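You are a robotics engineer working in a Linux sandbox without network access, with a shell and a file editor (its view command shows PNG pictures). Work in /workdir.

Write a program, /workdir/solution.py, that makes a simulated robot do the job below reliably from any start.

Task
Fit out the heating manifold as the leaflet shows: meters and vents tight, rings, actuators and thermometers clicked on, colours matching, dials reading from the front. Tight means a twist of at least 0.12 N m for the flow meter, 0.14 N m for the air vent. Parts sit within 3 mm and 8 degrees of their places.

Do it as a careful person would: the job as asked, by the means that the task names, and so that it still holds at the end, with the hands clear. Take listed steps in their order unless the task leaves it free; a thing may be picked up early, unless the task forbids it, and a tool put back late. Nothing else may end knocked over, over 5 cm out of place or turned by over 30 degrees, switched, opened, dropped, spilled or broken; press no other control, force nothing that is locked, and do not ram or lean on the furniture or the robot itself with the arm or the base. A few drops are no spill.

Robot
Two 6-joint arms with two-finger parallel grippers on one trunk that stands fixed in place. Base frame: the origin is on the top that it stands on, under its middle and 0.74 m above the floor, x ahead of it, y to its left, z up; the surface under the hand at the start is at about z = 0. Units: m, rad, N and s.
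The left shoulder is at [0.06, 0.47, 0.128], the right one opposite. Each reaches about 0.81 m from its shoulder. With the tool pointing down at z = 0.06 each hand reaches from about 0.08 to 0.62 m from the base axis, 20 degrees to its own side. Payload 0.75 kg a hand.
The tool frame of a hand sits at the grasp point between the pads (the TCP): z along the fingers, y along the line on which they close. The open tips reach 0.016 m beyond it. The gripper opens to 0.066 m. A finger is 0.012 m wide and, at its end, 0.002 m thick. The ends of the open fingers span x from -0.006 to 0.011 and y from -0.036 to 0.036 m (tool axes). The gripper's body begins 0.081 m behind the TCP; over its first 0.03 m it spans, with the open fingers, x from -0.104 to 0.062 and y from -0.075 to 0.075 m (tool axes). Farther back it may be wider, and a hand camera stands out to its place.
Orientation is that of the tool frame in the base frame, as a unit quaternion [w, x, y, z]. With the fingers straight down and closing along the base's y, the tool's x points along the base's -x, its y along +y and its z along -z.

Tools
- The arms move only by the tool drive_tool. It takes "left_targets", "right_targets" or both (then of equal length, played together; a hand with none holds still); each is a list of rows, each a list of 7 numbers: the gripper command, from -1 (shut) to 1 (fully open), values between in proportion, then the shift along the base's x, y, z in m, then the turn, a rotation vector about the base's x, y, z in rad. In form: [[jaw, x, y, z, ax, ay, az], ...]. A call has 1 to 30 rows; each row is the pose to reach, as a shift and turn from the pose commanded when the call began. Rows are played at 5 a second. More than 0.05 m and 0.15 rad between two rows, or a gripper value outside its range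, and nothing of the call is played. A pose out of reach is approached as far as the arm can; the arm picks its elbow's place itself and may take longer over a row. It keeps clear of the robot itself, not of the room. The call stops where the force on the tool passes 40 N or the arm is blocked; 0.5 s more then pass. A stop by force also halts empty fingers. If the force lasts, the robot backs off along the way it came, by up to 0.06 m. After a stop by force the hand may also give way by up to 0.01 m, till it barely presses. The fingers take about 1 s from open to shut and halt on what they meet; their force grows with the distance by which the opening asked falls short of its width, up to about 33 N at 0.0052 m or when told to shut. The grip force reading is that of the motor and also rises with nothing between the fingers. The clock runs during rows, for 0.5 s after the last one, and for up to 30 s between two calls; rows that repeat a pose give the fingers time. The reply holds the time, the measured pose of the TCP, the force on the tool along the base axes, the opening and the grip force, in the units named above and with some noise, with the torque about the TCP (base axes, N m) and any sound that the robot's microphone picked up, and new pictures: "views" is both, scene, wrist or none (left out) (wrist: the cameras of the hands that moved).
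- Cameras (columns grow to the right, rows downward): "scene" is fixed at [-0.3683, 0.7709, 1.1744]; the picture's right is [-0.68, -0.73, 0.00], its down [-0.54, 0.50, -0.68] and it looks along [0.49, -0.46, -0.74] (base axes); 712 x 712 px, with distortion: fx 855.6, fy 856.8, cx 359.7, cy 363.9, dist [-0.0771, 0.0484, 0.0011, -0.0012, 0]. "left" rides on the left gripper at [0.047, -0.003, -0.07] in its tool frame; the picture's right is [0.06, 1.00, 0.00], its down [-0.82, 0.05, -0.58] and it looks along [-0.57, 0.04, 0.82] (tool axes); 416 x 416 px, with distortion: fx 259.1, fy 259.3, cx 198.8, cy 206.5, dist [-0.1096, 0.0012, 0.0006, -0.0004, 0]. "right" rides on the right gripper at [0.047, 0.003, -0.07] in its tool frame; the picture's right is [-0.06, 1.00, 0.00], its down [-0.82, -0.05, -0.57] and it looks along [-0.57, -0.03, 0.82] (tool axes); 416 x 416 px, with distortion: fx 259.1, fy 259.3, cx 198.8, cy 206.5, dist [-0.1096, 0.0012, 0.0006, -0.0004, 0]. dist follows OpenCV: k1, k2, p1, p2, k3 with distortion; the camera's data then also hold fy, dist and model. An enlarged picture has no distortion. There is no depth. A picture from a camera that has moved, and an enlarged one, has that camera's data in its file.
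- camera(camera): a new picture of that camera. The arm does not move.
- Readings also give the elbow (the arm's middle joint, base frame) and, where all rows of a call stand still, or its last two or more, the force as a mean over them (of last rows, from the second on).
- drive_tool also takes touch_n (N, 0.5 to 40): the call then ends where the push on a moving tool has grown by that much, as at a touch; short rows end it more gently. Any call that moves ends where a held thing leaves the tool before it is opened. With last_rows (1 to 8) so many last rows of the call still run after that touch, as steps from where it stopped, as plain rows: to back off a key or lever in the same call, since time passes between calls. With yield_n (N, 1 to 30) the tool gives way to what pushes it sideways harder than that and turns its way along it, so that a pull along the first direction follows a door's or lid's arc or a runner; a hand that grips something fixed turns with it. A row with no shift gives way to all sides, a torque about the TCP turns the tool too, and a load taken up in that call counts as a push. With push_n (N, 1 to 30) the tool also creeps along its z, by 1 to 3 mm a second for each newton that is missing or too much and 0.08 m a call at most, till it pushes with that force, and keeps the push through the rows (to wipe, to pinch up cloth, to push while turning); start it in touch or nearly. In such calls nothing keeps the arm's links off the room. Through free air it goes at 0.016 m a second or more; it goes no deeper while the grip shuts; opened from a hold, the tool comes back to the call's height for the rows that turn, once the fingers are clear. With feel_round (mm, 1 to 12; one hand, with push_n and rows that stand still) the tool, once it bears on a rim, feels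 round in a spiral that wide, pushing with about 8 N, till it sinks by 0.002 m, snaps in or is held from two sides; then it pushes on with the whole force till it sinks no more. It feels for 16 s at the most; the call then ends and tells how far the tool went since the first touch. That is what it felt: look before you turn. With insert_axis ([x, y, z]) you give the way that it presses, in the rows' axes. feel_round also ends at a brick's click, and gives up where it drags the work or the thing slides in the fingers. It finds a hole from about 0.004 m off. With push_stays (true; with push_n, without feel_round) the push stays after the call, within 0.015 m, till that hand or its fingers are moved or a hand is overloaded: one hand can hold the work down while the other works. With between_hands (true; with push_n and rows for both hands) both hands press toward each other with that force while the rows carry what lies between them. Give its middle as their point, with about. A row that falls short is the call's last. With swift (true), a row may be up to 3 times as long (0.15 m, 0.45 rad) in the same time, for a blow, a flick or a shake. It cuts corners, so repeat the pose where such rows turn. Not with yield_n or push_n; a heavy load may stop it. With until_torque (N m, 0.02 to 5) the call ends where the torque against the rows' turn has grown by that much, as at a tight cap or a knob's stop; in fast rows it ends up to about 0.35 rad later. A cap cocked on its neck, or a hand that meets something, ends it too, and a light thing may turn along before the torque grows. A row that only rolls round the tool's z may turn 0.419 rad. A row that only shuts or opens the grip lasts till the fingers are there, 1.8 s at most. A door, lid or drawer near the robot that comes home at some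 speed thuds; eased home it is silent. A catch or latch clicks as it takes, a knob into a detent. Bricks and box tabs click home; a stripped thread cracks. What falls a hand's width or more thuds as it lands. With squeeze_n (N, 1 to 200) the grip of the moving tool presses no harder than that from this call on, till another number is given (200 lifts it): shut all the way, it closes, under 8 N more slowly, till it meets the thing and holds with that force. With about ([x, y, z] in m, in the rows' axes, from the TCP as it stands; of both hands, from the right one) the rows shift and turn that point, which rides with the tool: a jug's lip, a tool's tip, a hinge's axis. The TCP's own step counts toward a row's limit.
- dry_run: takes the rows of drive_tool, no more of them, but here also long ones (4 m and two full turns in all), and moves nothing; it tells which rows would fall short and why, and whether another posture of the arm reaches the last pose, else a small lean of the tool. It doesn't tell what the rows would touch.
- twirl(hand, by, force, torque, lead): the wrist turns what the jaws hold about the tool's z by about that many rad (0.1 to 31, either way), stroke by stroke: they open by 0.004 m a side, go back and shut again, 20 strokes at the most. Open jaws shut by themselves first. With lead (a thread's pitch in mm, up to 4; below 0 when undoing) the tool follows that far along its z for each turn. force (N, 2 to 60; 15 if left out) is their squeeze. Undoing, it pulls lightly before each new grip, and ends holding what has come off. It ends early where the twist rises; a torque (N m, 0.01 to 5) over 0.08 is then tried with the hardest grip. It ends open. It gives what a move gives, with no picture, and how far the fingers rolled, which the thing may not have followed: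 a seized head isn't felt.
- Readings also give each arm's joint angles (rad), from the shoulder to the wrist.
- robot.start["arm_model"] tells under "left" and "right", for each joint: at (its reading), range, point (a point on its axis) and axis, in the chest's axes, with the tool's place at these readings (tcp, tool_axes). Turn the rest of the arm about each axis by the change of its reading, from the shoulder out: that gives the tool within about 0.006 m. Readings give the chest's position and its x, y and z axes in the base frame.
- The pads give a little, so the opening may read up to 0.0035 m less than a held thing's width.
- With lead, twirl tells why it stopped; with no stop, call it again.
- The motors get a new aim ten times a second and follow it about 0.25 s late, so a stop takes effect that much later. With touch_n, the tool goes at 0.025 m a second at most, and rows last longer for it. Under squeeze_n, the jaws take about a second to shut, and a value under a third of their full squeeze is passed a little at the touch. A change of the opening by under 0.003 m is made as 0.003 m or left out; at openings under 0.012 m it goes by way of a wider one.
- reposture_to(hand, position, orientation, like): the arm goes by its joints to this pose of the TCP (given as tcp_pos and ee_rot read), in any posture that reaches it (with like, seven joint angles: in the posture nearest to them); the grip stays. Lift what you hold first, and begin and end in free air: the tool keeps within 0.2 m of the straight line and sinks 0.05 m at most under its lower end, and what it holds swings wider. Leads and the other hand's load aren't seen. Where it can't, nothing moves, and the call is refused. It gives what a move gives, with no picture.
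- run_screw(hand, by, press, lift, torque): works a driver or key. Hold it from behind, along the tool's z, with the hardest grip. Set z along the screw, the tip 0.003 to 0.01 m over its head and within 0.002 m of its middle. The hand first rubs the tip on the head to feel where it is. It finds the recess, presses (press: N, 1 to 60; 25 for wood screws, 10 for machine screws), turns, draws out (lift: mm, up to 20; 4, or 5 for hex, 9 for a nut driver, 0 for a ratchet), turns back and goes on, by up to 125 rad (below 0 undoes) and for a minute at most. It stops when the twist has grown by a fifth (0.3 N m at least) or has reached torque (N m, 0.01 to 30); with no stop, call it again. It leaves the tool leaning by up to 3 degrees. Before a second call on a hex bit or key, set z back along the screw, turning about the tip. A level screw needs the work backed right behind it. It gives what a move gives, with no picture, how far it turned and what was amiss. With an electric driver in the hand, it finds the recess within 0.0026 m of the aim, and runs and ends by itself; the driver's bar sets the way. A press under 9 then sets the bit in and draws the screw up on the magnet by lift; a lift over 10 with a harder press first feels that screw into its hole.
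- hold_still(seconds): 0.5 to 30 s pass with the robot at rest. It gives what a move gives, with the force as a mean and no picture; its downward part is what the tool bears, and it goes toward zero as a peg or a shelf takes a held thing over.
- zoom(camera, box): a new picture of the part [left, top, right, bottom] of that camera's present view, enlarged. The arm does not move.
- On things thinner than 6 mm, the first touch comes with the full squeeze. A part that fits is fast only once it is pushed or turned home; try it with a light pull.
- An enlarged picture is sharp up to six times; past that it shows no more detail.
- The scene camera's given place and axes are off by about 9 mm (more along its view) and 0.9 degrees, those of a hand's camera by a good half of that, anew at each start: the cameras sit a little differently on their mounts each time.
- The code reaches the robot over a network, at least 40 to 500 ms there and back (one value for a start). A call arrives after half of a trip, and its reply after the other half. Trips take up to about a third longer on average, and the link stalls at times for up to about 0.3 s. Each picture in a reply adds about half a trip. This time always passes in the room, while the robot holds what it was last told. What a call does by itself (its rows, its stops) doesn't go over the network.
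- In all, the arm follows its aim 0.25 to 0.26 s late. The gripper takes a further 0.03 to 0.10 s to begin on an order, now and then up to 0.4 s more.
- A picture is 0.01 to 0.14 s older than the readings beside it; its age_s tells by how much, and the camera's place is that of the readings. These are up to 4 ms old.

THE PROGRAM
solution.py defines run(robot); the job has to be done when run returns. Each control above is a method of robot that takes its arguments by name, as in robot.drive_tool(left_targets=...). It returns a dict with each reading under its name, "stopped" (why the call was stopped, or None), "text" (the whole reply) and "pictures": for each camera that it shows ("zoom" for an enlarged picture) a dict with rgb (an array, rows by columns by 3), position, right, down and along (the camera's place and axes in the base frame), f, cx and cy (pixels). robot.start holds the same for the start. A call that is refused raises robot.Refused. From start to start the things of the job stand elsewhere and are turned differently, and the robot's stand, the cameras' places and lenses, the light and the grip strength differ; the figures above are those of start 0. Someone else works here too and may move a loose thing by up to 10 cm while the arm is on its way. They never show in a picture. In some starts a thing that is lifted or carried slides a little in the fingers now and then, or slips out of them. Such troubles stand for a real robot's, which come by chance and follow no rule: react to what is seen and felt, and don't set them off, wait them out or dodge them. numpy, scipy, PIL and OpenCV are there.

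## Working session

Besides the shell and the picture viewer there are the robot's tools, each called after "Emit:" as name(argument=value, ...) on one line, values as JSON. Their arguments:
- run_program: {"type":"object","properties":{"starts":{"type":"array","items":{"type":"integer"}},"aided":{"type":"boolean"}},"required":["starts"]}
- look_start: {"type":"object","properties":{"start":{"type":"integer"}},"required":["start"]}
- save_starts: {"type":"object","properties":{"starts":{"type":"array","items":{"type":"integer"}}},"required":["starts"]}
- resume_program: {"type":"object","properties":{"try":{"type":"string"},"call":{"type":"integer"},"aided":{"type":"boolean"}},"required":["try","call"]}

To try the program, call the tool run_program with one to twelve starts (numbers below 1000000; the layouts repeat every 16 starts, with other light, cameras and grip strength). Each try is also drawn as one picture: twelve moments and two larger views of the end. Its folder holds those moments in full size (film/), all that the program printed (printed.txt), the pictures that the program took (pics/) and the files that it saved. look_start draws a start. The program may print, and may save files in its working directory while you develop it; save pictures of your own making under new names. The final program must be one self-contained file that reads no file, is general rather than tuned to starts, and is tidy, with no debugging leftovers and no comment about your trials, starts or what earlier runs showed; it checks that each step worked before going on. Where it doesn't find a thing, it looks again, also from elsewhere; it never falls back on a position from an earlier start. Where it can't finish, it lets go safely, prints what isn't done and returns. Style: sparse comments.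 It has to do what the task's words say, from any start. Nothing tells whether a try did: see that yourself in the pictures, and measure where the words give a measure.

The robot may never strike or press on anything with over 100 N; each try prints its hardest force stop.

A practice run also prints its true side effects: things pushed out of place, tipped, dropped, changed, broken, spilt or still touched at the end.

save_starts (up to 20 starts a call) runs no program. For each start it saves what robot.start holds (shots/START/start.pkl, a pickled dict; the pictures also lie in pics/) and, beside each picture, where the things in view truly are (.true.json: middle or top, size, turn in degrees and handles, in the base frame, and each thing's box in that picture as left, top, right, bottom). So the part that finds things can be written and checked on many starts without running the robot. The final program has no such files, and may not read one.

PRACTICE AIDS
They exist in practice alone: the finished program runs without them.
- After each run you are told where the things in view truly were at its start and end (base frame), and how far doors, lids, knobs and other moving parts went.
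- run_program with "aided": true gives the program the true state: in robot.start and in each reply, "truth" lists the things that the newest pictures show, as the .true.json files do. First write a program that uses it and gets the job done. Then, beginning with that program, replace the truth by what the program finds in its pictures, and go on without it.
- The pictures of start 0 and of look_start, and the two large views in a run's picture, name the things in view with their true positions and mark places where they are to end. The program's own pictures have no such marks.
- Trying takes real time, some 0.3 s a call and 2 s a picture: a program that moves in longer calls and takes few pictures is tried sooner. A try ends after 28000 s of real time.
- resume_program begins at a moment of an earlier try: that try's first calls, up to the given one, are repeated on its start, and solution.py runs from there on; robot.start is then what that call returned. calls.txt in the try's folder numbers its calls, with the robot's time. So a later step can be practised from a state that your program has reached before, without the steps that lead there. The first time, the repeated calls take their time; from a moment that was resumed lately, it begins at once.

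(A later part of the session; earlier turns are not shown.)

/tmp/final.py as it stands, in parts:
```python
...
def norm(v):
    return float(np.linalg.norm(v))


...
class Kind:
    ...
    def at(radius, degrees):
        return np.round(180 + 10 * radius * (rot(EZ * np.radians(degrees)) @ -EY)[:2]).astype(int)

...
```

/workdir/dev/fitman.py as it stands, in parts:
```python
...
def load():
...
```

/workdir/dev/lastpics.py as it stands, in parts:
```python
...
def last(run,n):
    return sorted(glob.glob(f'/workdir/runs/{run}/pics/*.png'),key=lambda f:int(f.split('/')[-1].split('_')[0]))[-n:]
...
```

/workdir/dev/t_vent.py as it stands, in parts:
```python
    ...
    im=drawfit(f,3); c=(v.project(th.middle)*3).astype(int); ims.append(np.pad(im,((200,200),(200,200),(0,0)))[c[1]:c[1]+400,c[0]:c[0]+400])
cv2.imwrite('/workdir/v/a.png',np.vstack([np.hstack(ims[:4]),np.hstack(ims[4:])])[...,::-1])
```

Emit:
run_program(starts=[8039,9008,9009,9010,9011,9012,9013,9014,9015,9016,9017,9018])

```text
start 8039: the program ran to its end; ended at 1741 s after 1298 calls; force stops 1, the hardest at 42 N; side effects: none; picture: runs/063_start8039/film.png
truly, at the start (base frame, m): lock collar middle [0.141, 0.104, 0.006], turned 6.0 degrees; lock collar middle [0.557, 0.39, 0.006], turned 94.0 degrees; lock collar middle [0.52, 0.313, 0.006], turned 45.0 degrees; lock collar middle [0.182, -0.088, 0.006], turned 168.0 degrees; flow meter middle [0.399, 0.386, 0.05], turned -101.0 degrees; valve adapter ring middle [0.204, -0.288, 0.006], turned -122.0 degrees; yellow actuator middle [0.223, -0.454, 0.026], turned -86.0 degrees; flow meter middle [0.389, 0.334, 0.05], turned -101.0 degrees; valve adapter ring middle [0.099, -0.321, 0.006], turned -64.0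 degrees; green actuator middle [0.402, -0.285, 0.026], turned -79.0 degrees; flow meter middle [0.379, 0.282, 0.05], turned -101.0 degrees; valve adapter ring middle [0.278, -0.268, 0.006], turned -76.0 degrees; orange actuator middle [0.307, -0.411, 0.026], turned -79.0 degrees; flow meter middle [0.369, 0.23, 0.05], turned -101.0 degrees; valve adapter ring middle [0.29, -0.348, 0.006], turned -89.0 degrees; purple actuator middle [0.473, -0.323, 0.026], turned -80.0 degrees
truly, at the end (base frame, m): lock collar middle [0.355, -0.063, 0.09], turned -31.0 degrees; lock collar middle [0.355, 0.048, 0.09], turned 4.0 degrees; lock collar middle [0.355, -0.008, 0.09], turned -61.0 degrees; lock collar middle [0.355, -0.117, 0.09], turned -176.0 degrees; flow meter middle [0.355, 0.048, 0.092], turned -174.0 degrees; yellow actuator middle [0.27, 0.048, 0.092], turned -115.0 degrees; flow meter middle [0.355, -0.007, 0.092], turned 83.0 degrees; green actuator middle [0.27, -0.007, 0.092], turned -49.0 degrees; flow meter middle [0.355, -0.062, 0.092], turned 101.0 degrees; orange actuator middle [0.27, -0.062, 0.092], turned -33.0 degrees; flow meter middle [0.355, -0.117, 0.092], turned -87.0 degrees; purple actuator middle [0.27, -0.117, 0.092], turned -35.0 degrees; air vent middle [0.27, -0.173, 0.089], turned -87.0 degrees; red thermometer middle [0.355, 0.105, 0.078], turned -90.0 degrees; air vent middle [0.355, -0.173, 0.089], turned -153.0 degrees; blue thermometer middle [0.27, 0.105, 0.078], turned -90.0 degrees
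Trying again after: stopped in row 5 (right hand): the held thing left the tool; the commanded pose is now the measured one
Trying again after: the lock collar is not where it was seen
Trying again after: the lock collar stuck on its way

start 9008: the program ran to its end; ended at 1432 s after 1147 calls; force stops 0; side effects: none; picture: runs/063_start9008/film.png
truly, at the start (base frame, m): lock collar middle [0.21, 0.491, 0.006], turned 7.0 degrees; lock collar middle [0.506, 0.5, 0.006], turned 38.0 degrees; lock collar middle [0.073, 0.188, 0.006], turned 140.0 degrees; lock collar middle [0.163, 0.338, 0.006], turned -123.0 degrees; flow meter middle [0.337, 0.561, 0.05], turned -77.0 degrees; valve adapter ring middle [0.129, -0.108, 0.006], turned -89.0 degrees; yellow actuator middle [0.168, -0.322, 0.021], turned -29.0 degrees; flow meter middle [0.349, 0.509, 0.05], turned -77.0 degrees; valve adapter ring middle [0.177, -0.246, 0.006], turned -111.0 degrees; green actuator middle [0.405, -0.174, 0.026], turned -85.0 degrees; flow meter middle [0.36, 0.457, 0.05], turned -77.0 degrees; valve adapter ring middle [0.328, -0.179, 0.006], turned -124.0 degrees; orange actuator middle [0.446, -0.318, 0.026], turned -118.0 degrees; flow meter middle [0.372, 0.406, 0.05], turned -77.0 degrees; valve adapter ring middle [0.25, -0.255, 0.006], turned -63.0 degrees; purple actuator middle [0.47, -0.181, 0.026], turned -75.0 degrees
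truly, at the end (base frame, m): lock collar middle [0.355, 0.092, 0.09], turned -113.0 degrees; lock collar middle [0.355, 0.148, 0.09], turned -52.0 degrees; lock collar middle [0.355, 0.038, 0.09], turned 110.0 degrees; lock collar middle [0.355, -0.017, 0.09], turned 42.0 degrees; flow meter middle [0.355, 0.148, 0.092], turned -175.0 degrees; yellow actuator middle [0.27, 0.147, 0.092], turned 30.0 degrees; flow meter middle [0.355, 0.092, 0.092], turned 88.0 degrees; green actuator middle [0.27, 0.092, 0.092], turned -67.0 degrees; flow meter middle [0.355, 0.038, 0.092], turned -153.0 degrees; orange actuator middle [0.27, 0.037, 0.092], turned -73.0 degrees; flow meter middle [0.355, -0.017, 0.092], turned 27.0 degrees; purple actuator middle [0.27, -0.018, 0.092], turned -45.0 degrees; air vent middle [0.27, -0.073, 0.089], turned -47.0 degrees; red thermometer middle [0.355, 0.205, 0.078], turned -91.0 degrees; air vent middle [0.355, -0.073, 0.089], turned 56.0 degrees; blue thermometer middle [0.27, 0.205, 0.078], turned -90.0 degrees
Trying again after: the lock collar is not where it was seen
Trying again after: the hand did not get to the adapter ring
Trying again after: the hand did not get to the adapter ring

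start 9009: the program ran to its end; ended at 2149 s after 1243 calls; force stops 0; side effects: none; picture: runs/063_start9009/film.png
truly, at the start (base frame, m): lock collar middle [0.201, 0.228, 0.006], turned -72.0 degrees; lock collar middle [0.142, -0.04, 0.006], turned 150.0 degrees; lock collar middle [0.181, 0.465, 0.006], turned 98.0 degrees; lock collar middle [0.159, 0.371, 0.006], turned 152.0 degrees; flow meter middle [0.403, 0.392, 0.05], turned -91.0 degrees; valve adapter ring middle [0.166, -0.173, 0.006], turned -106.0 degrees; yellow actuator middle [0.127, -0.296, 0.026], turned -128.0 degrees; flow meter middle [0.402, 0.339, 0.05], turned -91.0 degrees; valve adapter ring middle [0.222, -0.308, 0.006], turned -74.0 degrees; green actuator middle [0.38, -0.289, 0.021], turned -179.0 degrees; flow meter middle [0.401, 0.286, 0.05], turned -91.0 degrees; valve adapter ring middle [0.31, -0.27, 0.006], turned -71.0 degrees; orange actuator middle [0.226, -0.427, 0.026], turned -98.0 degrees; flow meter middle [0.4, 0.233, 0.05], turned -91.0 degrees; valve adapter ring middle [0.309, -0.329, 0.006], turned -75.0 degrees; purple actuator middle [0.334, -0.406, 0.026], turned -87.0 degrees
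truly, at the end (base frame, m): lock collar middle [0.354, -0.063, 0.09], turned -72.0 degrees; lock collar middle [0.356, -0.117, 0.09], turned -62.0 degrees; lock collar middle [0.355, 0.048, 0.09], turned -7.0 degrees; lock collar middle [0.356, -0.007, 0.09], turned 17.0 degrees; flow meter middle [0.355, 0.048, 0.092], turned -165.0 degrees; yellow actuator middle [0.27, 0.047, 0.092], turned 142.0 degrees; flow meter middle [0.355, -0.007, 0.092], turned -138.0 degrees; green actuator middle [0.27, -0.007, 0.092], turned 60.0 degrees; flow meter middle [0.355, -0.063, 0.092], turned 73.0 degrees; orange actuator middle [0.27, -0.062, 0.092], turned -53.0 degrees; flow meter middle [0.355, -0.117, 0.092], turned -105.0 degrees; purple actuator middle [0.27, -0.118, 0.092], turned -41.0 degrees; air vent middle [0.27, -0.173, 0.089], turned -165.0 degrees; red thermometer middle [0.355, 0.105, 0.078], turned -90.0 degrees; air vent middle [0.355, -0.173, 0.089], turned -102.0 degrees; blue thermometer middle [0.27, 0.105, 0.078], turned -89.0 degrees
Trying again after: the lock collar is not where it was seen

start 9010: the program ran to its end; ended at 1573 s after 1232 calls; force stops 0; side effects: none; picture: runs/063_start9010/film.png
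truly, at the start (base frame, m): lock collar middle [0.263, 0.373, 0.006], turned 156.0 degrees; lock collar middle [0.259, 0.269, 0.006], turned -166.0 degrees; lock collar middle [0.197, 0.245, 0.006], turned -73.0 degrees; lock collar middle [0.189, 0.533, 0.006], turned 108.0 degrees; flow meter middle [0.414, 0.468, 0.05], turned -91.0 degrees; valve adapter ring middle [0.178, -0.217, 0.006], turned -99.0 degrees; yellow actuator middle [0.13, -0.297, 0.026], turned -125.0 degrees; flow meter middle [0.414, 0.415, 0.05], turned -91.0 degrees; valve adapter ring middle [0.276, -0.345, 0.006], turned -88.0 degrees; green actuator middle [0.376, -0.218, 0.021], turned 11.0 degrees; flow meter middle [0.413, 0.362, 0.05], turned -91.0 degrees; valve adapter ring middle [0.269, -0.21, 0.006], turned -80.0 degrees; orange actuator middle [0.372, -0.404, 0.021], turned 59.0 degrees; flow meter middle [0.412, 0.309, 0.05], turned -91.0 degrees; valve adapter ring middle [0.305, -0.275, 0.006], turned -110.0 degrees; purple actuator middle [0.393, -0.29, 0.026], turned -105.0 degrees
truly, at the end (base frame, m): lock collar middle [0.355, 0.042, 0.09], turned 66.0 degrees; lock collar middle [0.355, -0.013, 0.09], turned 149.0 degrees; lock collar middle [0.355, -0.068, 0.09], turned -134.0 degrees; lock collar middle [0.355, 0.097, 0.09], turned -13.0 degrees; flow meter middle [0.355, 0.097, 0.092], turned 179.0 degrees; yellow actuator middle [0.27, 0.097, 0.092], turned -140.0 degrees; flow meter middle [0.355, 0.042, 0.092], turned -136.0 degrees; green actuator middle [0.27, 0.043, 0.092], turned -45.0 degrees; flow meter middle [0.355, -0.013, 0.092], turned 89.0 degrees; orange actuator middle [0.27, -0.013, 0.092], turned 60.0 degrees; flow meter middle [0.355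, -0.068, 0.092], turned 45.0 degrees; purple actuator middle [0.27, -0.067, 0.092], turned -76.0 degrees; red thermometer middle [0.355, 0.155, 0.078], turned -90.0 degrees; air vent middle [0.355, -0.123, 0.089], turned 165.0 degrees; blue thermometer middle [0.27, 0.155, 0.078], turned -90.0 degrees; fittings holder middle [0.382, 0.388, 0.014], turned -91.0 degrees

start 9011: the program ran to its end; ended at 1478 s after 1091 calls; force stops 0; side effects: none; picture: runs/063_start9011/film.png
truly, at the start (base frame, m): lock collar middle [0.449, 0.44, 0.006], turned 16.0 degrees; lock collar middle [0.188, 0.312, 0.006], turned -124.0 degrees; lock collar middle [0.364, 0.141, 0.006], turned 166.0 degrees; lock collar middle [0.23, 0.525, 0.006], turned 46.0 degrees; flow meter middle [0.335, 0.449, 0.05], turned -85.0 degrees; valve adapter ring middle [0.082, -0.102, 0.006], turned -140.0 degrees; yellow actuator middle [0.076, -0.321, 0.026], turned -108.0 degrees; flow meter middle [0.34, 0.396, 0.05], turned -85.0 degrees; valve adapter ring middle [0.188, -0.259, 0.006], turned -106.0 degrees; green actuator middle [0.353, -0.227, 0.026], turned -126.0 degrees; flow meter middle [0.345, 0.344, 0.05], turned -85.0 degrees; valve adapter ring middle [0.229, -0.202, 0.006], turned -97.0 degrees; flow meter middle [0.35, 0.291, 0.05], turned -85.0 degrees; valve adapter ring middle [0.155, -0.19, 0.006], turned -119.0 degrees; purple actuator middle [0.372, -0.301, 0.026], turned -75.0 degrees; air vent middle [0.276, 0.443, 0.047], turned -85.0 degrees
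truly, at the end (base frame, m): lock collar middle [0.305, -0.012, 0.09], turned -119.0 degrees; lock collar middle [0.306, -0.067, 0.09], turned -139.0 degrees; lock collar middle [0.305, 0.098, 0.09], turned 152.0 degrees; lock collar middle [0.305, 0.042, 0.09], turned -89.0 degrees; flow meter middle [0.305, 0.098, 0.092], turned -173.0 degrees; yellow actuator middle [0.22, 0.097, 0.092], turned 89.0 degrees; flow meter middle [0.305, 0.042, 0.092], turned -142.0 degrees; green actuator middle [0.22, 0.042, 0.092], turned -96.0 degrees; flow meter middle [0.305, -0.012, 0.092], turned -161.0 degrees; orange actuator middle [0.22, -0.013, 0.092], turned -81.0 degrees; flow meter middle [0.305, -0.067, 0.092], turned 110.0 degrees; purple actuator middle [0.22, -0.068, 0.092], turned -43.0 degrees; air vent middle [0.22, -0.123, 0.089], turned -64.0 degrees; red thermometer middle [0.305, 0.155, 0.078], turned -91.0 degrees; air vent middle [0.305, -0.123, 0.089], turned 10.0 degrees; blue thermometer middle [0.22, 0.155, 0.078], turned -90.0 degrees

start 9012: the program ran to its end; ended at 2130 s after 1264 calls; force stops 0; side effects: none; picture: runs/063_start9012/film.png
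truly, at the start (base frame, m): lock collar middle [0.524, 0.463, 0.006], turned 42.0 degrees; lock collar middle [0.173, 0.29, 0.006], turned 76.0 degrees; lock collar middle [0.191, 0.146, 0.006], turned 160.0 degrees; lock collar middle [0.061, 0.308, 0.006], turned -129.0 degrees; flow meter middle [0.357, 0.435, 0.05], turned -108.0 degrees; valve adapter ring middle [0.167, -0.209, 0.006], turned -96.0 degrees; yellow actuator middle [0.209, -0.406, 0.026], turned -97.0 degrees; flow meter middle [0.341, 0.385, 0.05], turned -108.0 degrees; valve adapter ring middle [0.19, -0.314, 0.006], turned -115.0 degrees; green actuator middle [0.377, -0.278, 0.026], turned -78.0 degrees; flow meter middle [0.325, 0.334, 0.05], turned -108.0 degrees; valve adapter ring middle [0.314, -0.287, 0.006], turned -86.0 degrees; orange actuator middle [0.371, -0.438, 0.026], turned -108.0 degrees; flow meter middle [0.308, 0.284, 0.05], turned -108.0 degrees; valve adapter ring middle [0.317, -0.361, 0.006], turned -72.0 degrees; purple actuator middle [0.461, -0.374, 0.026], turned -75.0 degrees
truly, at the end (base frame, m): lock collar middle [0.355, 0.048, 0.09], turned -47.0 degrees; lock collar middle [0.355, -0.063, 0.09], turned 75.0 degrees; lock collar middle [0.356, -0.118, 0.09], turned 28.0 degrees; lock collar middle [0.354, -0.007, 0.09], turned 140.0 degrees; flow meter middle [0.355, 0.048, 0.092], turned 148.0 degrees; yellow actuator middle [0.27, 0.048, 0.092], turned -157.0 degrees; flow meter middle [0.355, -0.007, 0.092], turned 83.0 degrees; green actuator middle [0.27, -0.007, 0.092], turned -152.0 degrees; flow meter middle [0.355, -0.062, 0.092], turned 113.0 degrees; orange actuator middle [0.27, -0.062, 0.092], turned -63.0 degrees; flow meter middle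 [0.355, -0.117, 0.092], turned -107.0 degrees; purple actuator middle [0.27, -0.117, 0.092], turned -30.0 degrees; air vent middle [0.27, -0.173, 0.089], turned 144.0 degrees; red thermometer middle [0.355, 0.105, 0.078], turned -90.0 degrees; air vent middle [0.355, -0.173, 0.089], turned -177.0 degrees; blue thermometer middle [0.27, 0.105, 0.078], turned -91.0 degrees
Trying again after: the adapter ring is not where it was seen

start 9013: the program ran to its end; ended at 2004 s after 1277 calls; force stops 0; side effects: none; picture: runs/063_start9013/film.png
truly, at the start (base frame, m): lock collar middle [0.237, 0.46, 0.006], turned -151.0 degrees; lock collar middle [0.195, 0.359, 0.006], turned -134.0 degrees; lock collar middle [0.144, 0.296, 0.006], turned -20.0 degrees; lock collar middle [0.464, 0.139, 0.006], turned 61.0 degrees; flow meter middle [0.392, 0.378, 0.05], turned -99.0 degrees; valve adapter ring middle [0.134, -0.265, 0.006], turned -74.0 degrees; yellow actuator middle [0.226, -0.41, 0.021], turned -179.0 degrees; flow meter middle [0.384, 0.325, 0.05], turned -99.0 degrees; valve adapter ring middle [0.154, -0.333, 0.006], turned -91.0 degrees; green actuator middle [0.389, -0.255, 0.026], turned -84.0 degrees; flow meter middle [0.376, 0.273, 0.05], turned -99.0 degrees; valve adapter ring middle [0.245, -0.273, 0.006], turned -136.0 degrees; orange actuator middle [0.419, -0.411, 0.026], turned -81.0 degrees; flow meter middle [0.369, 0.22, 0.05], turned -99.0 degrees; valve adapter ring middle [0.272, -0.344, 0.006], turned -101.0 degrees; purple actuator middle [0.319, -0.407, 0.026], turned -68.0 degrees
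truly, at the end (base frame, m): lock collar middle [0.355, 0.048, 0.09], turned 119.0 degrees; lock collar middle [0.354, -0.007, 0.09], turned 60.0 degrees; lock collar middle [0.354, -0.062, 0.09], turned -18.0 degrees; lock collar middle [0.355, -0.118, 0.09], turned -165.0 degrees; flow meter middle [0.355, 0.048, 0.092], turned 172.0 degrees; yellow actuator middle [0.27, 0.047, 0.092], turned -137.0 degrees; flow meter middle [0.355, -0.007, 0.092], turned -98.0 degrees; green actuator middle [0.27, -0.008, 0.092], turned -100.0 degrees; flow meter middle [0.355, -0.062, 0.092], turned 97.0 degrees; orange actuator middle [0.27, -0.063, 0.092], turned -7.0 degrees; flow meter middle [0.355, -0.118, 0.092], turned -99.0 degrees; purple actuator middle [0.27, -0.118, 0.092], turned -23.0 degrees; air vent middle [0.27, -0.173, 0.089], turned -166.0 degrees; red thermometer middle [0.355, 0.105, 0.078], turned -91.0 degrees; air vent middle [0.355, -0.173, 0.089], turned -109.0 degrees; blue thermometer middle [0.27, 0.105, 0.078], turned -91.0 degrees
Trying again after: the adapter ring is not where it was seen

start 9014: the program ran to its end; ended at 1570 s after 1193 calls; force stops 0; side effects: none; picture: runs/063_start9014/film.png
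truly, at the start (base frame, m): lock collar middle [0.413, 0.526, 0.006], turned 43.0 degrees; lock collar middle [0.431, 0.633, 0.006], turned 39.0 degrees; lock collar middle [0.12, 0.589, 0.006], turned -148.0 degrees; lock collar middle [0.164, 0.779, 0.006], turned 89.0 degrees; flow meter middle [0.268, 0.643, 0.05], turned -81.0 degrees; valve adapter ring middle [0.118, 0.016, 0.006], turned -108.0 degrees; yellow actuator middle [0.092, -0.162, 0.026], turned -122.0 degrees; flow meter middle [0.276, 0.59, 0.05], turned -81.0 degrees; valve adapter ring middle [0.171, -0.133, 0.006], turned 26.0 degrees; green actuator middle [0.441, -0.009, 0.026], turned -118.0 degrees; flow meter middle [0.283, 0.538, 0.05], turned -81.0 degrees; valve adapter ring middle [0.195, -0.029, 0.006], turned -93.0 degrees; orange actuator middle [0.199, -0.213, 0.021], turned 81.0 degrees; flow meter middle [0.291, 0.485, 0.05], turned -81.0 degrees; valve adapter ring middle [0.246, -0.085, 0.006], turned -76.0 degrees; purple actuator middle [0.402, -0.107, 0.026], turned -94.0 degrees
truly, at the end (base frame, m): lock collar middle [0.305, 0.133, 0.09], turned 58.0 degrees; lock collar middle [0.304, 0.243, 0.09], turned -96.0 degrees; lock collar middle [0.304, 0.188, 0.09], turned 63.0 degrees; lock collar middle [0.305, 0.297, 0.09], turned -75.0 degrees; flow meter middle [0.305, 0.297, 0.092], turned 128.0 degrees; yellow actuator middle [0.22, 0.297, 0.092], turned -112.0 degrees; flow meter middle [0.305, 0.243, 0.092], turned 105.0 degrees; green actuator middle [0.22, 0.243, 0.092], turned 32.0 degrees; flow meter middle [0.305, 0.188, 0.092], turned 84.0 degrees; orange actuator middle [0.22, 0.188, 0.092], turned 9.0 degrees; flow meter middle [0.305, 0.133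, 0.092], turned 30.0 degrees; purple actuator middle [0.22, 0.133, 0.092], turned 57.0 degrees; air vent middle [0.22, 0.077, 0.089], turned -91.0 degrees; red thermometer middle [0.305, 0.355, 0.078], turned -90.0 degrees; air vent middle [0.305, 0.077, 0.089], turned -95.0 degrees; blue thermometer middle [0.22, 0.355, 0.079], turned -91.0 degrees

start 9015: the program ran to its end; ended at 1601 s after 1239 calls; force stops 0; side effects: none; picture: runs/063_start9015/film.png
truly, at the start (base frame, m): lock collar middle [0.141, 0.104, 0.006], turned 6.0 degrees; lock collar middle [0.557, 0.39, 0.006], turned 94.0 degrees; lock collar middle [0.52, 0.313, 0.006], turned 45.0 degrees; lock collar middle [0.182, -0.088, 0.006], turned 168.0 degrees; flow meter middle [0.399, 0.386, 0.05], turned -101.0 degrees; valve adapter ring middle [0.204, -0.288, 0.006], turned -122.0 degrees; yellow actuator middle [0.223, -0.454, 0.026], turned -86.0 degrees; flow meter middle [0.389, 0.334, 0.05], turned -101.0 degrees; valve adapter ring middle [0.099, -0.321, 0.006], turned -64.0 degrees; green actuator middle [0.402, -0.285, 0.026], turned -79.0 degrees; flow meter middle [0.379, 0.282, 0.05], turned -101.0 degrees; valve adapter ring middle [0.278, -0.268, 0.006], turned -76.0 degrees; orange actuator middle [0.307, -0.411, 0.026], turned -79.0 degrees; flow meter middle [0.369, 0.23, 0.05], turned -101.0 degrees; valve adapter ring middle [0.29, -0.348, 0.006], turned -89.0 degrees; purple actuator middle [0.473, -0.323, 0.026], turned -80.0 degrees
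truly, at the end (base frame, m): lock collar middle [0.355, -0.062, 0.09], turned -153.0 degrees; lock collar middle [0.355, 0.048, 0.09], turned 5.0 degrees; lock collar middle [0.355, -0.008, 0.09], turned -75.0 degrees; lock collar middle [0.355, -0.117, 0.09], turned -163.0 degrees; flow meter middle [0.355, 0.048, 0.092], turned -171.0 degrees; yellow actuator middle [0.27, 0.048, 0.092], turned -116.0 degrees; flow meter middle [0.355, -0.007, 0.092], turned -115.0 degrees; green actuator middle [0.27, -0.007, 0.092], turned -49.0 degrees; flow meter middle [0.355, -0.062, 0.092], turned 109.0 degrees; orange actuator middle [0.27, -0.062, 0.092], turned -35.0 degrees; flow meter middle [0.355, -0.117, 0.092], turned -81.0 degrees; purple actuator middle [0.27, -0.117, 0.092], turned -34.0 degrees; air vent middle [0.27, -0.173, 0.089], turned -173.0 degrees; red thermometer middle [0.355, 0.105, 0.078], turned -90.0 degrees; air vent middle [0.355, -0.173, 0.089], turned -158.0 degrees; blue thermometer middle [0.27, 0.105, 0.078], turned -91.0 degrees
Trying again after: the lock collar stuck on its way
Trying again after: the lock collar caught on the rim

start 9016: the program ran to its end; ended at 1418 s after 1130 calls; force stops 0; side effects: none; picture: runs/063_start9016/film.png
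truly, at the start (base frame, m): lock collar middle [0.339, 0.302, 0.006], turned 61.0 degrees; lock collar middle [0.181, 0.197, 0.006], turned 52.0 degrees; lock collar middle [0.439, 0.423, 0.006], turned 6.0 degrees; lock collar middle [0.129, 0.012, 0.006], turned -141.0 degrees; flow meter middle [0.364, 0.548, 0.05], turned -99.0 degrees; valve adapter ring middle [0.189, -0.168, 0.006], turned 174.0 degrees; yellow actuator middle [0.139, -0.326, 0.026], turned -108.0 degrees; flow meter middle [0.356, 0.495, 0.05], turned -99.0 degrees; valve adapter ring middle [0.128, -0.131, 0.006], turned -60.0 degrees; green actuator middle [0.367, -0.16, 0.026], turned -99.0 degrees; flow meter middle [0.347, 0.443, 0.05], turned -99.0 degrees; valve adapter ring middle [0.292, -0.157, 0.006], turned -105.0 degrees; orange actuator middle [0.307, -0.318, 0.026], turned -101.0 degrees; flow meter middle [0.339, 0.39, 0.05], turned -99.0 degrees; valve adapter ring middle [0.24, -0.258, 0.006], turned -106.0 degrees; purple actuator middle [0.383, -0.275, 0.021], turned 177.0 degrees
truly, at the end (base frame, m): lock collar middle [0.355, 0.093, 0.09], turned 46.0 degrees; lock collar middle [0.354, 0.038, 0.09], turned 23.0 degrees; lock collar middle [0.354, 0.148, 0.09], turned 170.0 degrees; lock collar middle [0.355, -0.017, 0.09], turned -35.0 degrees; flow meter middle [0.355, 0.148, 0.092], turned 147.0 degrees; yellow actuator middle [0.27, 0.148, 0.092], turned -79.0 degrees; flow meter middle [0.355, 0.093, 0.092], turned -159.0 degrees; green actuator middle [0.27, 0.092, 0.092], turned -99.0 degrees; flow meter middle [0.355, 0.038, 0.092], turned 68.0 degrees; orange actuator middle [0.27, 0.037, 0.092], turned -71.0 degrees; flow meter middle [0.355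, -0.017, 0.092], turned 21.0 degrees; purple actuator middle [0.27, -0.017, 0.092], turned 60.0 degrees; air vent middle [0.27, -0.073, 0.089], turned -62.0 degrees; red thermometer middle [0.355, 0.205, 0.078], turned -90.0 degrees; air vent middle [0.355, -0.073, 0.089], turned -172.0 degrees; blue thermometer middle [0.27, 0.205, 0.078], turned -90.0 degrees

start 9017: the program ran to its end; ended at 1968 s after 1236 calls; force stops 0; side effects: none; picture: runs/063_start9017/film.png
truly, at the start (base frame, m): lock collar middle [0.027, 0.254, 0.006], turned -130.0 degrees; lock collar middle [0.275, 0.22, 0.006], turned 87.0 degrees; lock collar middle [0.162, 0.147, 0.006], turned 173.0 degrees; lock collar middle [0.202, 0.463, 0.006], turned 153.0 degrees; flow meter middle [0.42, 0.414, 0.05], turned -76.0 degrees; valve adapter ring middle [0.172, -0.259, 0.006], turned -89.0 degrees; yellow actuator middle [0.139, -0.323, 0.026], turned -66.0 degrees; flow meter middle [0.434, 0.363, 0.05], turned -76.0 degrees; valve adapter ring middle [0.236, -0.29, 0.006], turned -116.0 degrees; green actuator middle [0.366, -0.276, 0.026], turned -76.0 degrees; flow meter middle [0.447, 0.311, 0.05], turned -76.0 degrees; valve adapter ring middle [0.303, -0.254, 0.006], turned -92.0 degrees; orange actuator middle [0.299, -0.47, 0.021], turned 61.0 degrees; flow meter middle [0.46, 0.26, 0.05], turned -76.0 degrees; valve adapter ring middle [0.308, -0.349, 0.006], turned -110.0 degrees; purple actuator middle [0.392, -0.394, 0.026], turned -121.0 degrees
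truly, at the end (base frame, m): lock collar middle [0.356, -0.008, 0.09], turned -130.0 degrees; lock collar middle [0.356, -0.063, 0.09], turned 162.0 degrees; lock collar middle [0.355, -0.118, 0.09], turned -171.0 degrees; lock collar middle [0.355, 0.048, 0.09], turned 48.0 degrees; flow meter middle [0.355, 0.048, 0.092], turned -151.0 degrees; yellow actuator middle [0.27, 0.047, 0.092], turned -154.0 degrees; flow meter middle [0.355, -0.008, 0.092], turned -132.0 degrees; green actuator middle [0.27, -0.008, 0.092], turned -36.0 degrees; flow meter middle [0.355, -0.063, 0.092], turned 73.0 degrees; orange actuator middle [0.27, -0.063, 0.092], turned 62.0 degrees; flow meter middle [0.355, -0.118, 0.092], turned -99.0 degrees; purple actuator middle [0.27, -0.118, 0.092], turned -78.0 degrees; air vent middle [0.27, -0.173, 0.089], turned -143.0 degrees; red thermometer middle [0.355, 0.105, 0.078], turned -90.0 degrees; air vent middle [0.355, -0.173, 0.089], turned -125.0 degrees; blue thermometer middle [0.27, 0.105, 0.078], turned -90.0 degrees

start 9018: the program ran to its end; ended at 1400 s after 1105 calls; force stops 0; side effects: none; picture: runs/063_start9018/film.png
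truly, at the start (base frame, m): lock collar middle [0.132, 0.29, 0.006], turned 100.0 degrees; lock collar middle [0.151, 0.08, 0.006], turned 166.0 degrees; lock collar middle [0.239, 0.393, 0.006], turned 17.0 degrees; lock collar middle [0.428, 0.161, 0.006], turned -99.0 degrees; flow meter middle [0.417, 0.499, 0.05], turned -87.0 degrees; valve adapter ring middle [0.143, -0.109, 0.006], turned -58.0 degrees; yellow actuator middle [0.262, -0.39, 0.026], turned -94.0 degrees; flow meter middle [0.42, 0.446, 0.05], turned -87.0 degrees; valve adapter ring middle [0.168, -0.301, 0.006], turned -51.0 degrees; green actuator middle [0.447, -0.21, 0.026], turned -61.0 degrees; flow meter middle [0.423, 0.393, 0.05], turned -87.0 degrees; valve adapter ring middle [0.307, -0.205, 0.006], turned -89.0 degrees; orange actuator middle [0.419, -0.402, 0.026], turned -86.0 degrees; flow meter middle [0.425, 0.34, 0.05], turned -87.0 degrees; valve adapter ring middle [0.298, -0.281, 0.006], turned 94.0 degrees; purple actuator middle [0.426, -0.318, 0.026], turned -89.0 degrees
truly, at the end (base frame, m): lock collar middle [0.354, 0.043, 0.09], turned 54.0 degrees; lock collar middle [0.355, -0.067, 0.09], turned 166.0 degrees; lock collar middle [0.355, 0.098, 0.09], turned -43.0 degrees; lock collar middle [0.355, -0.013, 0.09], turned 21.0 degrees; flow meter middle [0.355, 0.098, 0.092], turned 170.0 degrees; yellow actuator middle [0.27, 0.097, 0.092], turned -49.0 degrees; flow meter middle [0.355, 0.043, 0.092], turned -146.0 degrees; green actuator middle [0.27, 0.042, 0.092], turned -31.0 degrees; flow meter middle [0.355, -0.013, 0.092], turned -147.0 degrees; orange actuator middle [0.27, -0.013, 0.092], turned -41.0 degrees; flow meter middle [0.355,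 -0.067, 0.092], turned 72.0 degrees; purple actuator middle [0.27, -0.068, 0.092], turned -59.0 degrees; air vent middle [0.27, -0.123, 0.089], turned -162.0 degrees; red thermometer middle [0.355, 0.155, 0.078], turned -91.0 degrees; air vent middle [0.355, -0.123, 0.089], turned -154.0 degrees; blue thermometer middle [0.27, 0.155, 0.078], turned -90.0 degrees
```

```bash
cd /workdir
cmp solution.py old/final_063.py && echo same; ls runs/063_start9010/film; python - <<'EOF'
import cv2,glob,numpy as np
f=sorted(glob.glob('/workdir/runs/063_start9010/film/*.png'))[-1]
a=cv2.imread(f); print(f,a.shape)
a=cv2.resize(a[200:520,200:520],(832,832),interpolation=cv2.INTER_CUBIC)
P=sorted(glob.glob('/workdir/runs/063_start9010/pics/*_right.png'),key=lambda f:int(f.split('/')[-1].split('_')[0]))
ims=[]
for p in (P[-7],P[-5],P[-3],P[-1]):
    im=cv2.imread(p); cv2.putText(im,p.split('/')[-1],(5,15),0,0.5,(0,255,255),1); ims.append(im)
cv2.imwrite('/workdir/v/a.png',np.hstack([a,np.vstack([np.hstack(ims[:2]),np.hstack(ims[2:])])]))
EOF
```

```text
same
00_0s.png
01_48s.png
02_83s.png
03_161s.png
04_256s.png
05_392s.png
06_541s.png
07_741s.png
08_914s.png
09_1129s.png
10_1319s.png
11_1573s.png
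/workdir/runs/063_start9010/film/11_1573s.png (400, 640, 3)
```

View /workdir/v/a.png

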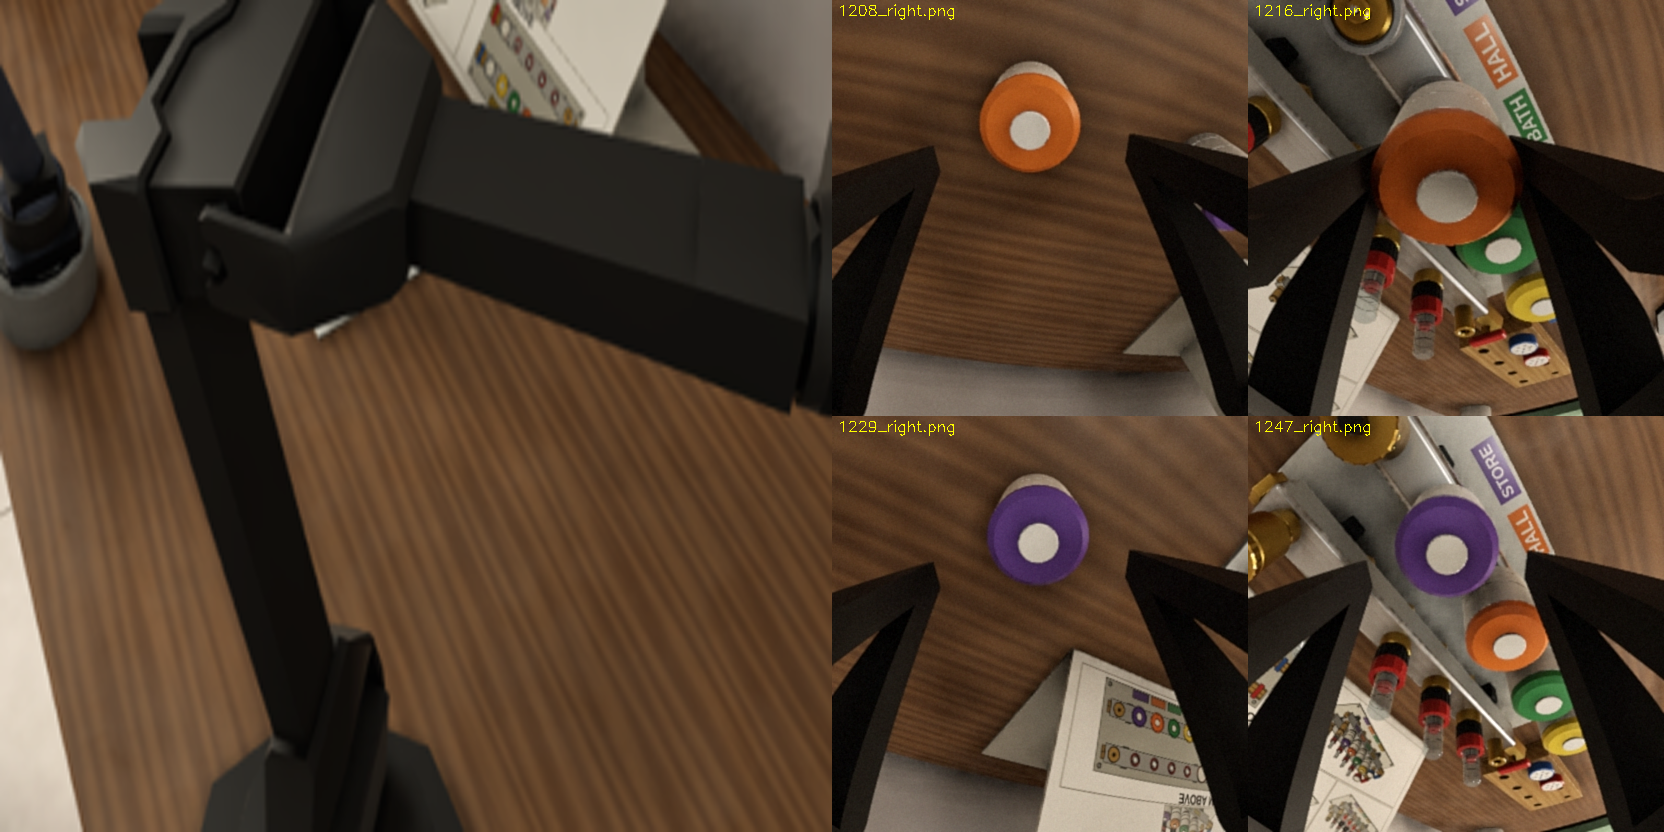

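```bash
cd /workdir && cat > dev/seq.py <<'EOF'
import sys,glob,json,numpy as np
# lists pictures with the camera's place: run lo hi
run=sys.argv[1]; lo,hi=int(sys.argv[2]),int(sys.argv[3]); last=None; out=[]
for f in sorted(glob.glob(f'/workdir/runs/{run}/pics/*.json'),key=lambda f:int(f.split('/')[-1].split('_')[0])):
    n=int(f.split('/')[-1].split('_')[0])
    if not lo<=n<=hi or 'true' in f: continue
    p=json.load(open(f)); at=np.array(p['position'])+0.085*np.array(p['along'])
    if last is not None and np.linalg.norm(at-last[1])<0.001 and n-last[0]<3: out.pop()
    out.append(f"{n}{f.split('_')[-1][0]}({at[0]*1000:.0f},{at[1]*1000:.0f},{at[2]*1000:.0f})"); last=n,at
print(' '.join(out))
EOF
echo 9010; python dev/seq.py 063_start9010 690 930; echo 9015; python dev/seq.py 063_start9015 880 1110; echo 8039; python dev/seq.py 063_start8039 900 1150; echo 8022; python dev/seq.py 059_start8022 720 960
```

```text
9010
699r(355,-125,110) 726r(357,-124,148) 730l(359,471,109) 738l(122,81,65) 749l(121,83,88) 756r(118,92,86) 766r(274,-120,135) 776r(274,-121,152) 778r(272,-124,157) 800r(272,-124,110) 823r(271,-124,112) 850r(271,-124,109) 870r(271,-121,150) 875l(199,241,47) 882l(141,142,38) 890l(139,147,44) 896r(131,153,46) 898r(131,153,45) 909r(357,-65,162) 919r(356,-67,125) 923l(261,268,45) 930l(356,-17,156)
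9015
886r(356,-117,128) 890r(140,101,47) 900r(357,-66,160) 949r(357,-62,156) 996r(354,-70,154) 1009r(354,-66,131) 1014l(523,311,45) 1023l(357,-12,161) 1026l(355,-12,158) 1040l(356,-11,130) 1042l(562,391,46) 1049l(356,40,165) 1068l(353,47,123) 1072r(274,-275,43) 1080r(273,45,112) 1094r(274,43,106) 1096r(204,-289,47) 1104r(270,-5,112)
8039
914r(267,-177,111) 940r(266,-176,109) 963r(268,-175,148) 967r(182,-90,47) 973r(160,-85,174) 977r(175,-10,46) 985r(355,-119,163) 995r(356,-119,128) 999r(143,146,49) 1008r(354,-63,161) 1047r(358,-62,156) 1057r(356,-65,127) 1061l(520,312,44) 1068l(358,-10,160) 1101l(354,-8,127) 1104l(564,390,48) 1112l(357,43,165) 1132l(355,46,125) 1136r(273,-274,44) 1142r(274,45,117)
8022
730l(219,83,112) 751l(219,83,110) 771l(220,77,150) 774l(417,529,46) 781l(307,137,162) 810l(307,141,129) 814l(127,600,46) 823l(302,179,158) 835l(300,181,125) 840l(436,638,45) 848l(304,240,161) 858l(304,238,126) 862l(166,781,46) 871l(306,292,163) 885l(312,296,159) 887l(309,297,167) 896l(308,295,135) 900l(122,16,45) 909l(218,294,114) 920l(216,295,102) 924l(197,-31,45) 931l(224,243,112) 945l(221,243,104) 948l(248,-84,46) 958l(223,189,114)
```

```bash
cd /workdir && cat > dev/mix.py <<'EOF'
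import sys,cv2,numpy as np,glob
ims=[]
for a in sys.argv[1:]:
    if 'start' in a: run=a; continue
    f=glob.glob(f'/workdir/runs/{run}/pics/{int(a):03d}_*.png')[0]
    im=cv2.resize(cv2.imread(f),(416,416)); cv2.putText(im,run[-4:]+' '+f.split('/')[-1],(5,15),0,0.5,(0,255,255),1); ims.append(im)
c=4
while len(ims)%c: ims.append(np.zeros_like(ims[0]))
cv2.imwrite('/workdir/v/a.png',np.vstack([np.hstack(ims[i:i+c]) for i in range(0,len(ims),c)]))
EOF
python dev/mix.py 063_start9010 800 850 870 726 063_start9015 900 949 996 1009 063_start8039 1008 1047 1057 1068 059_start8022 871 885 887 896
```

```text
(no output)
```

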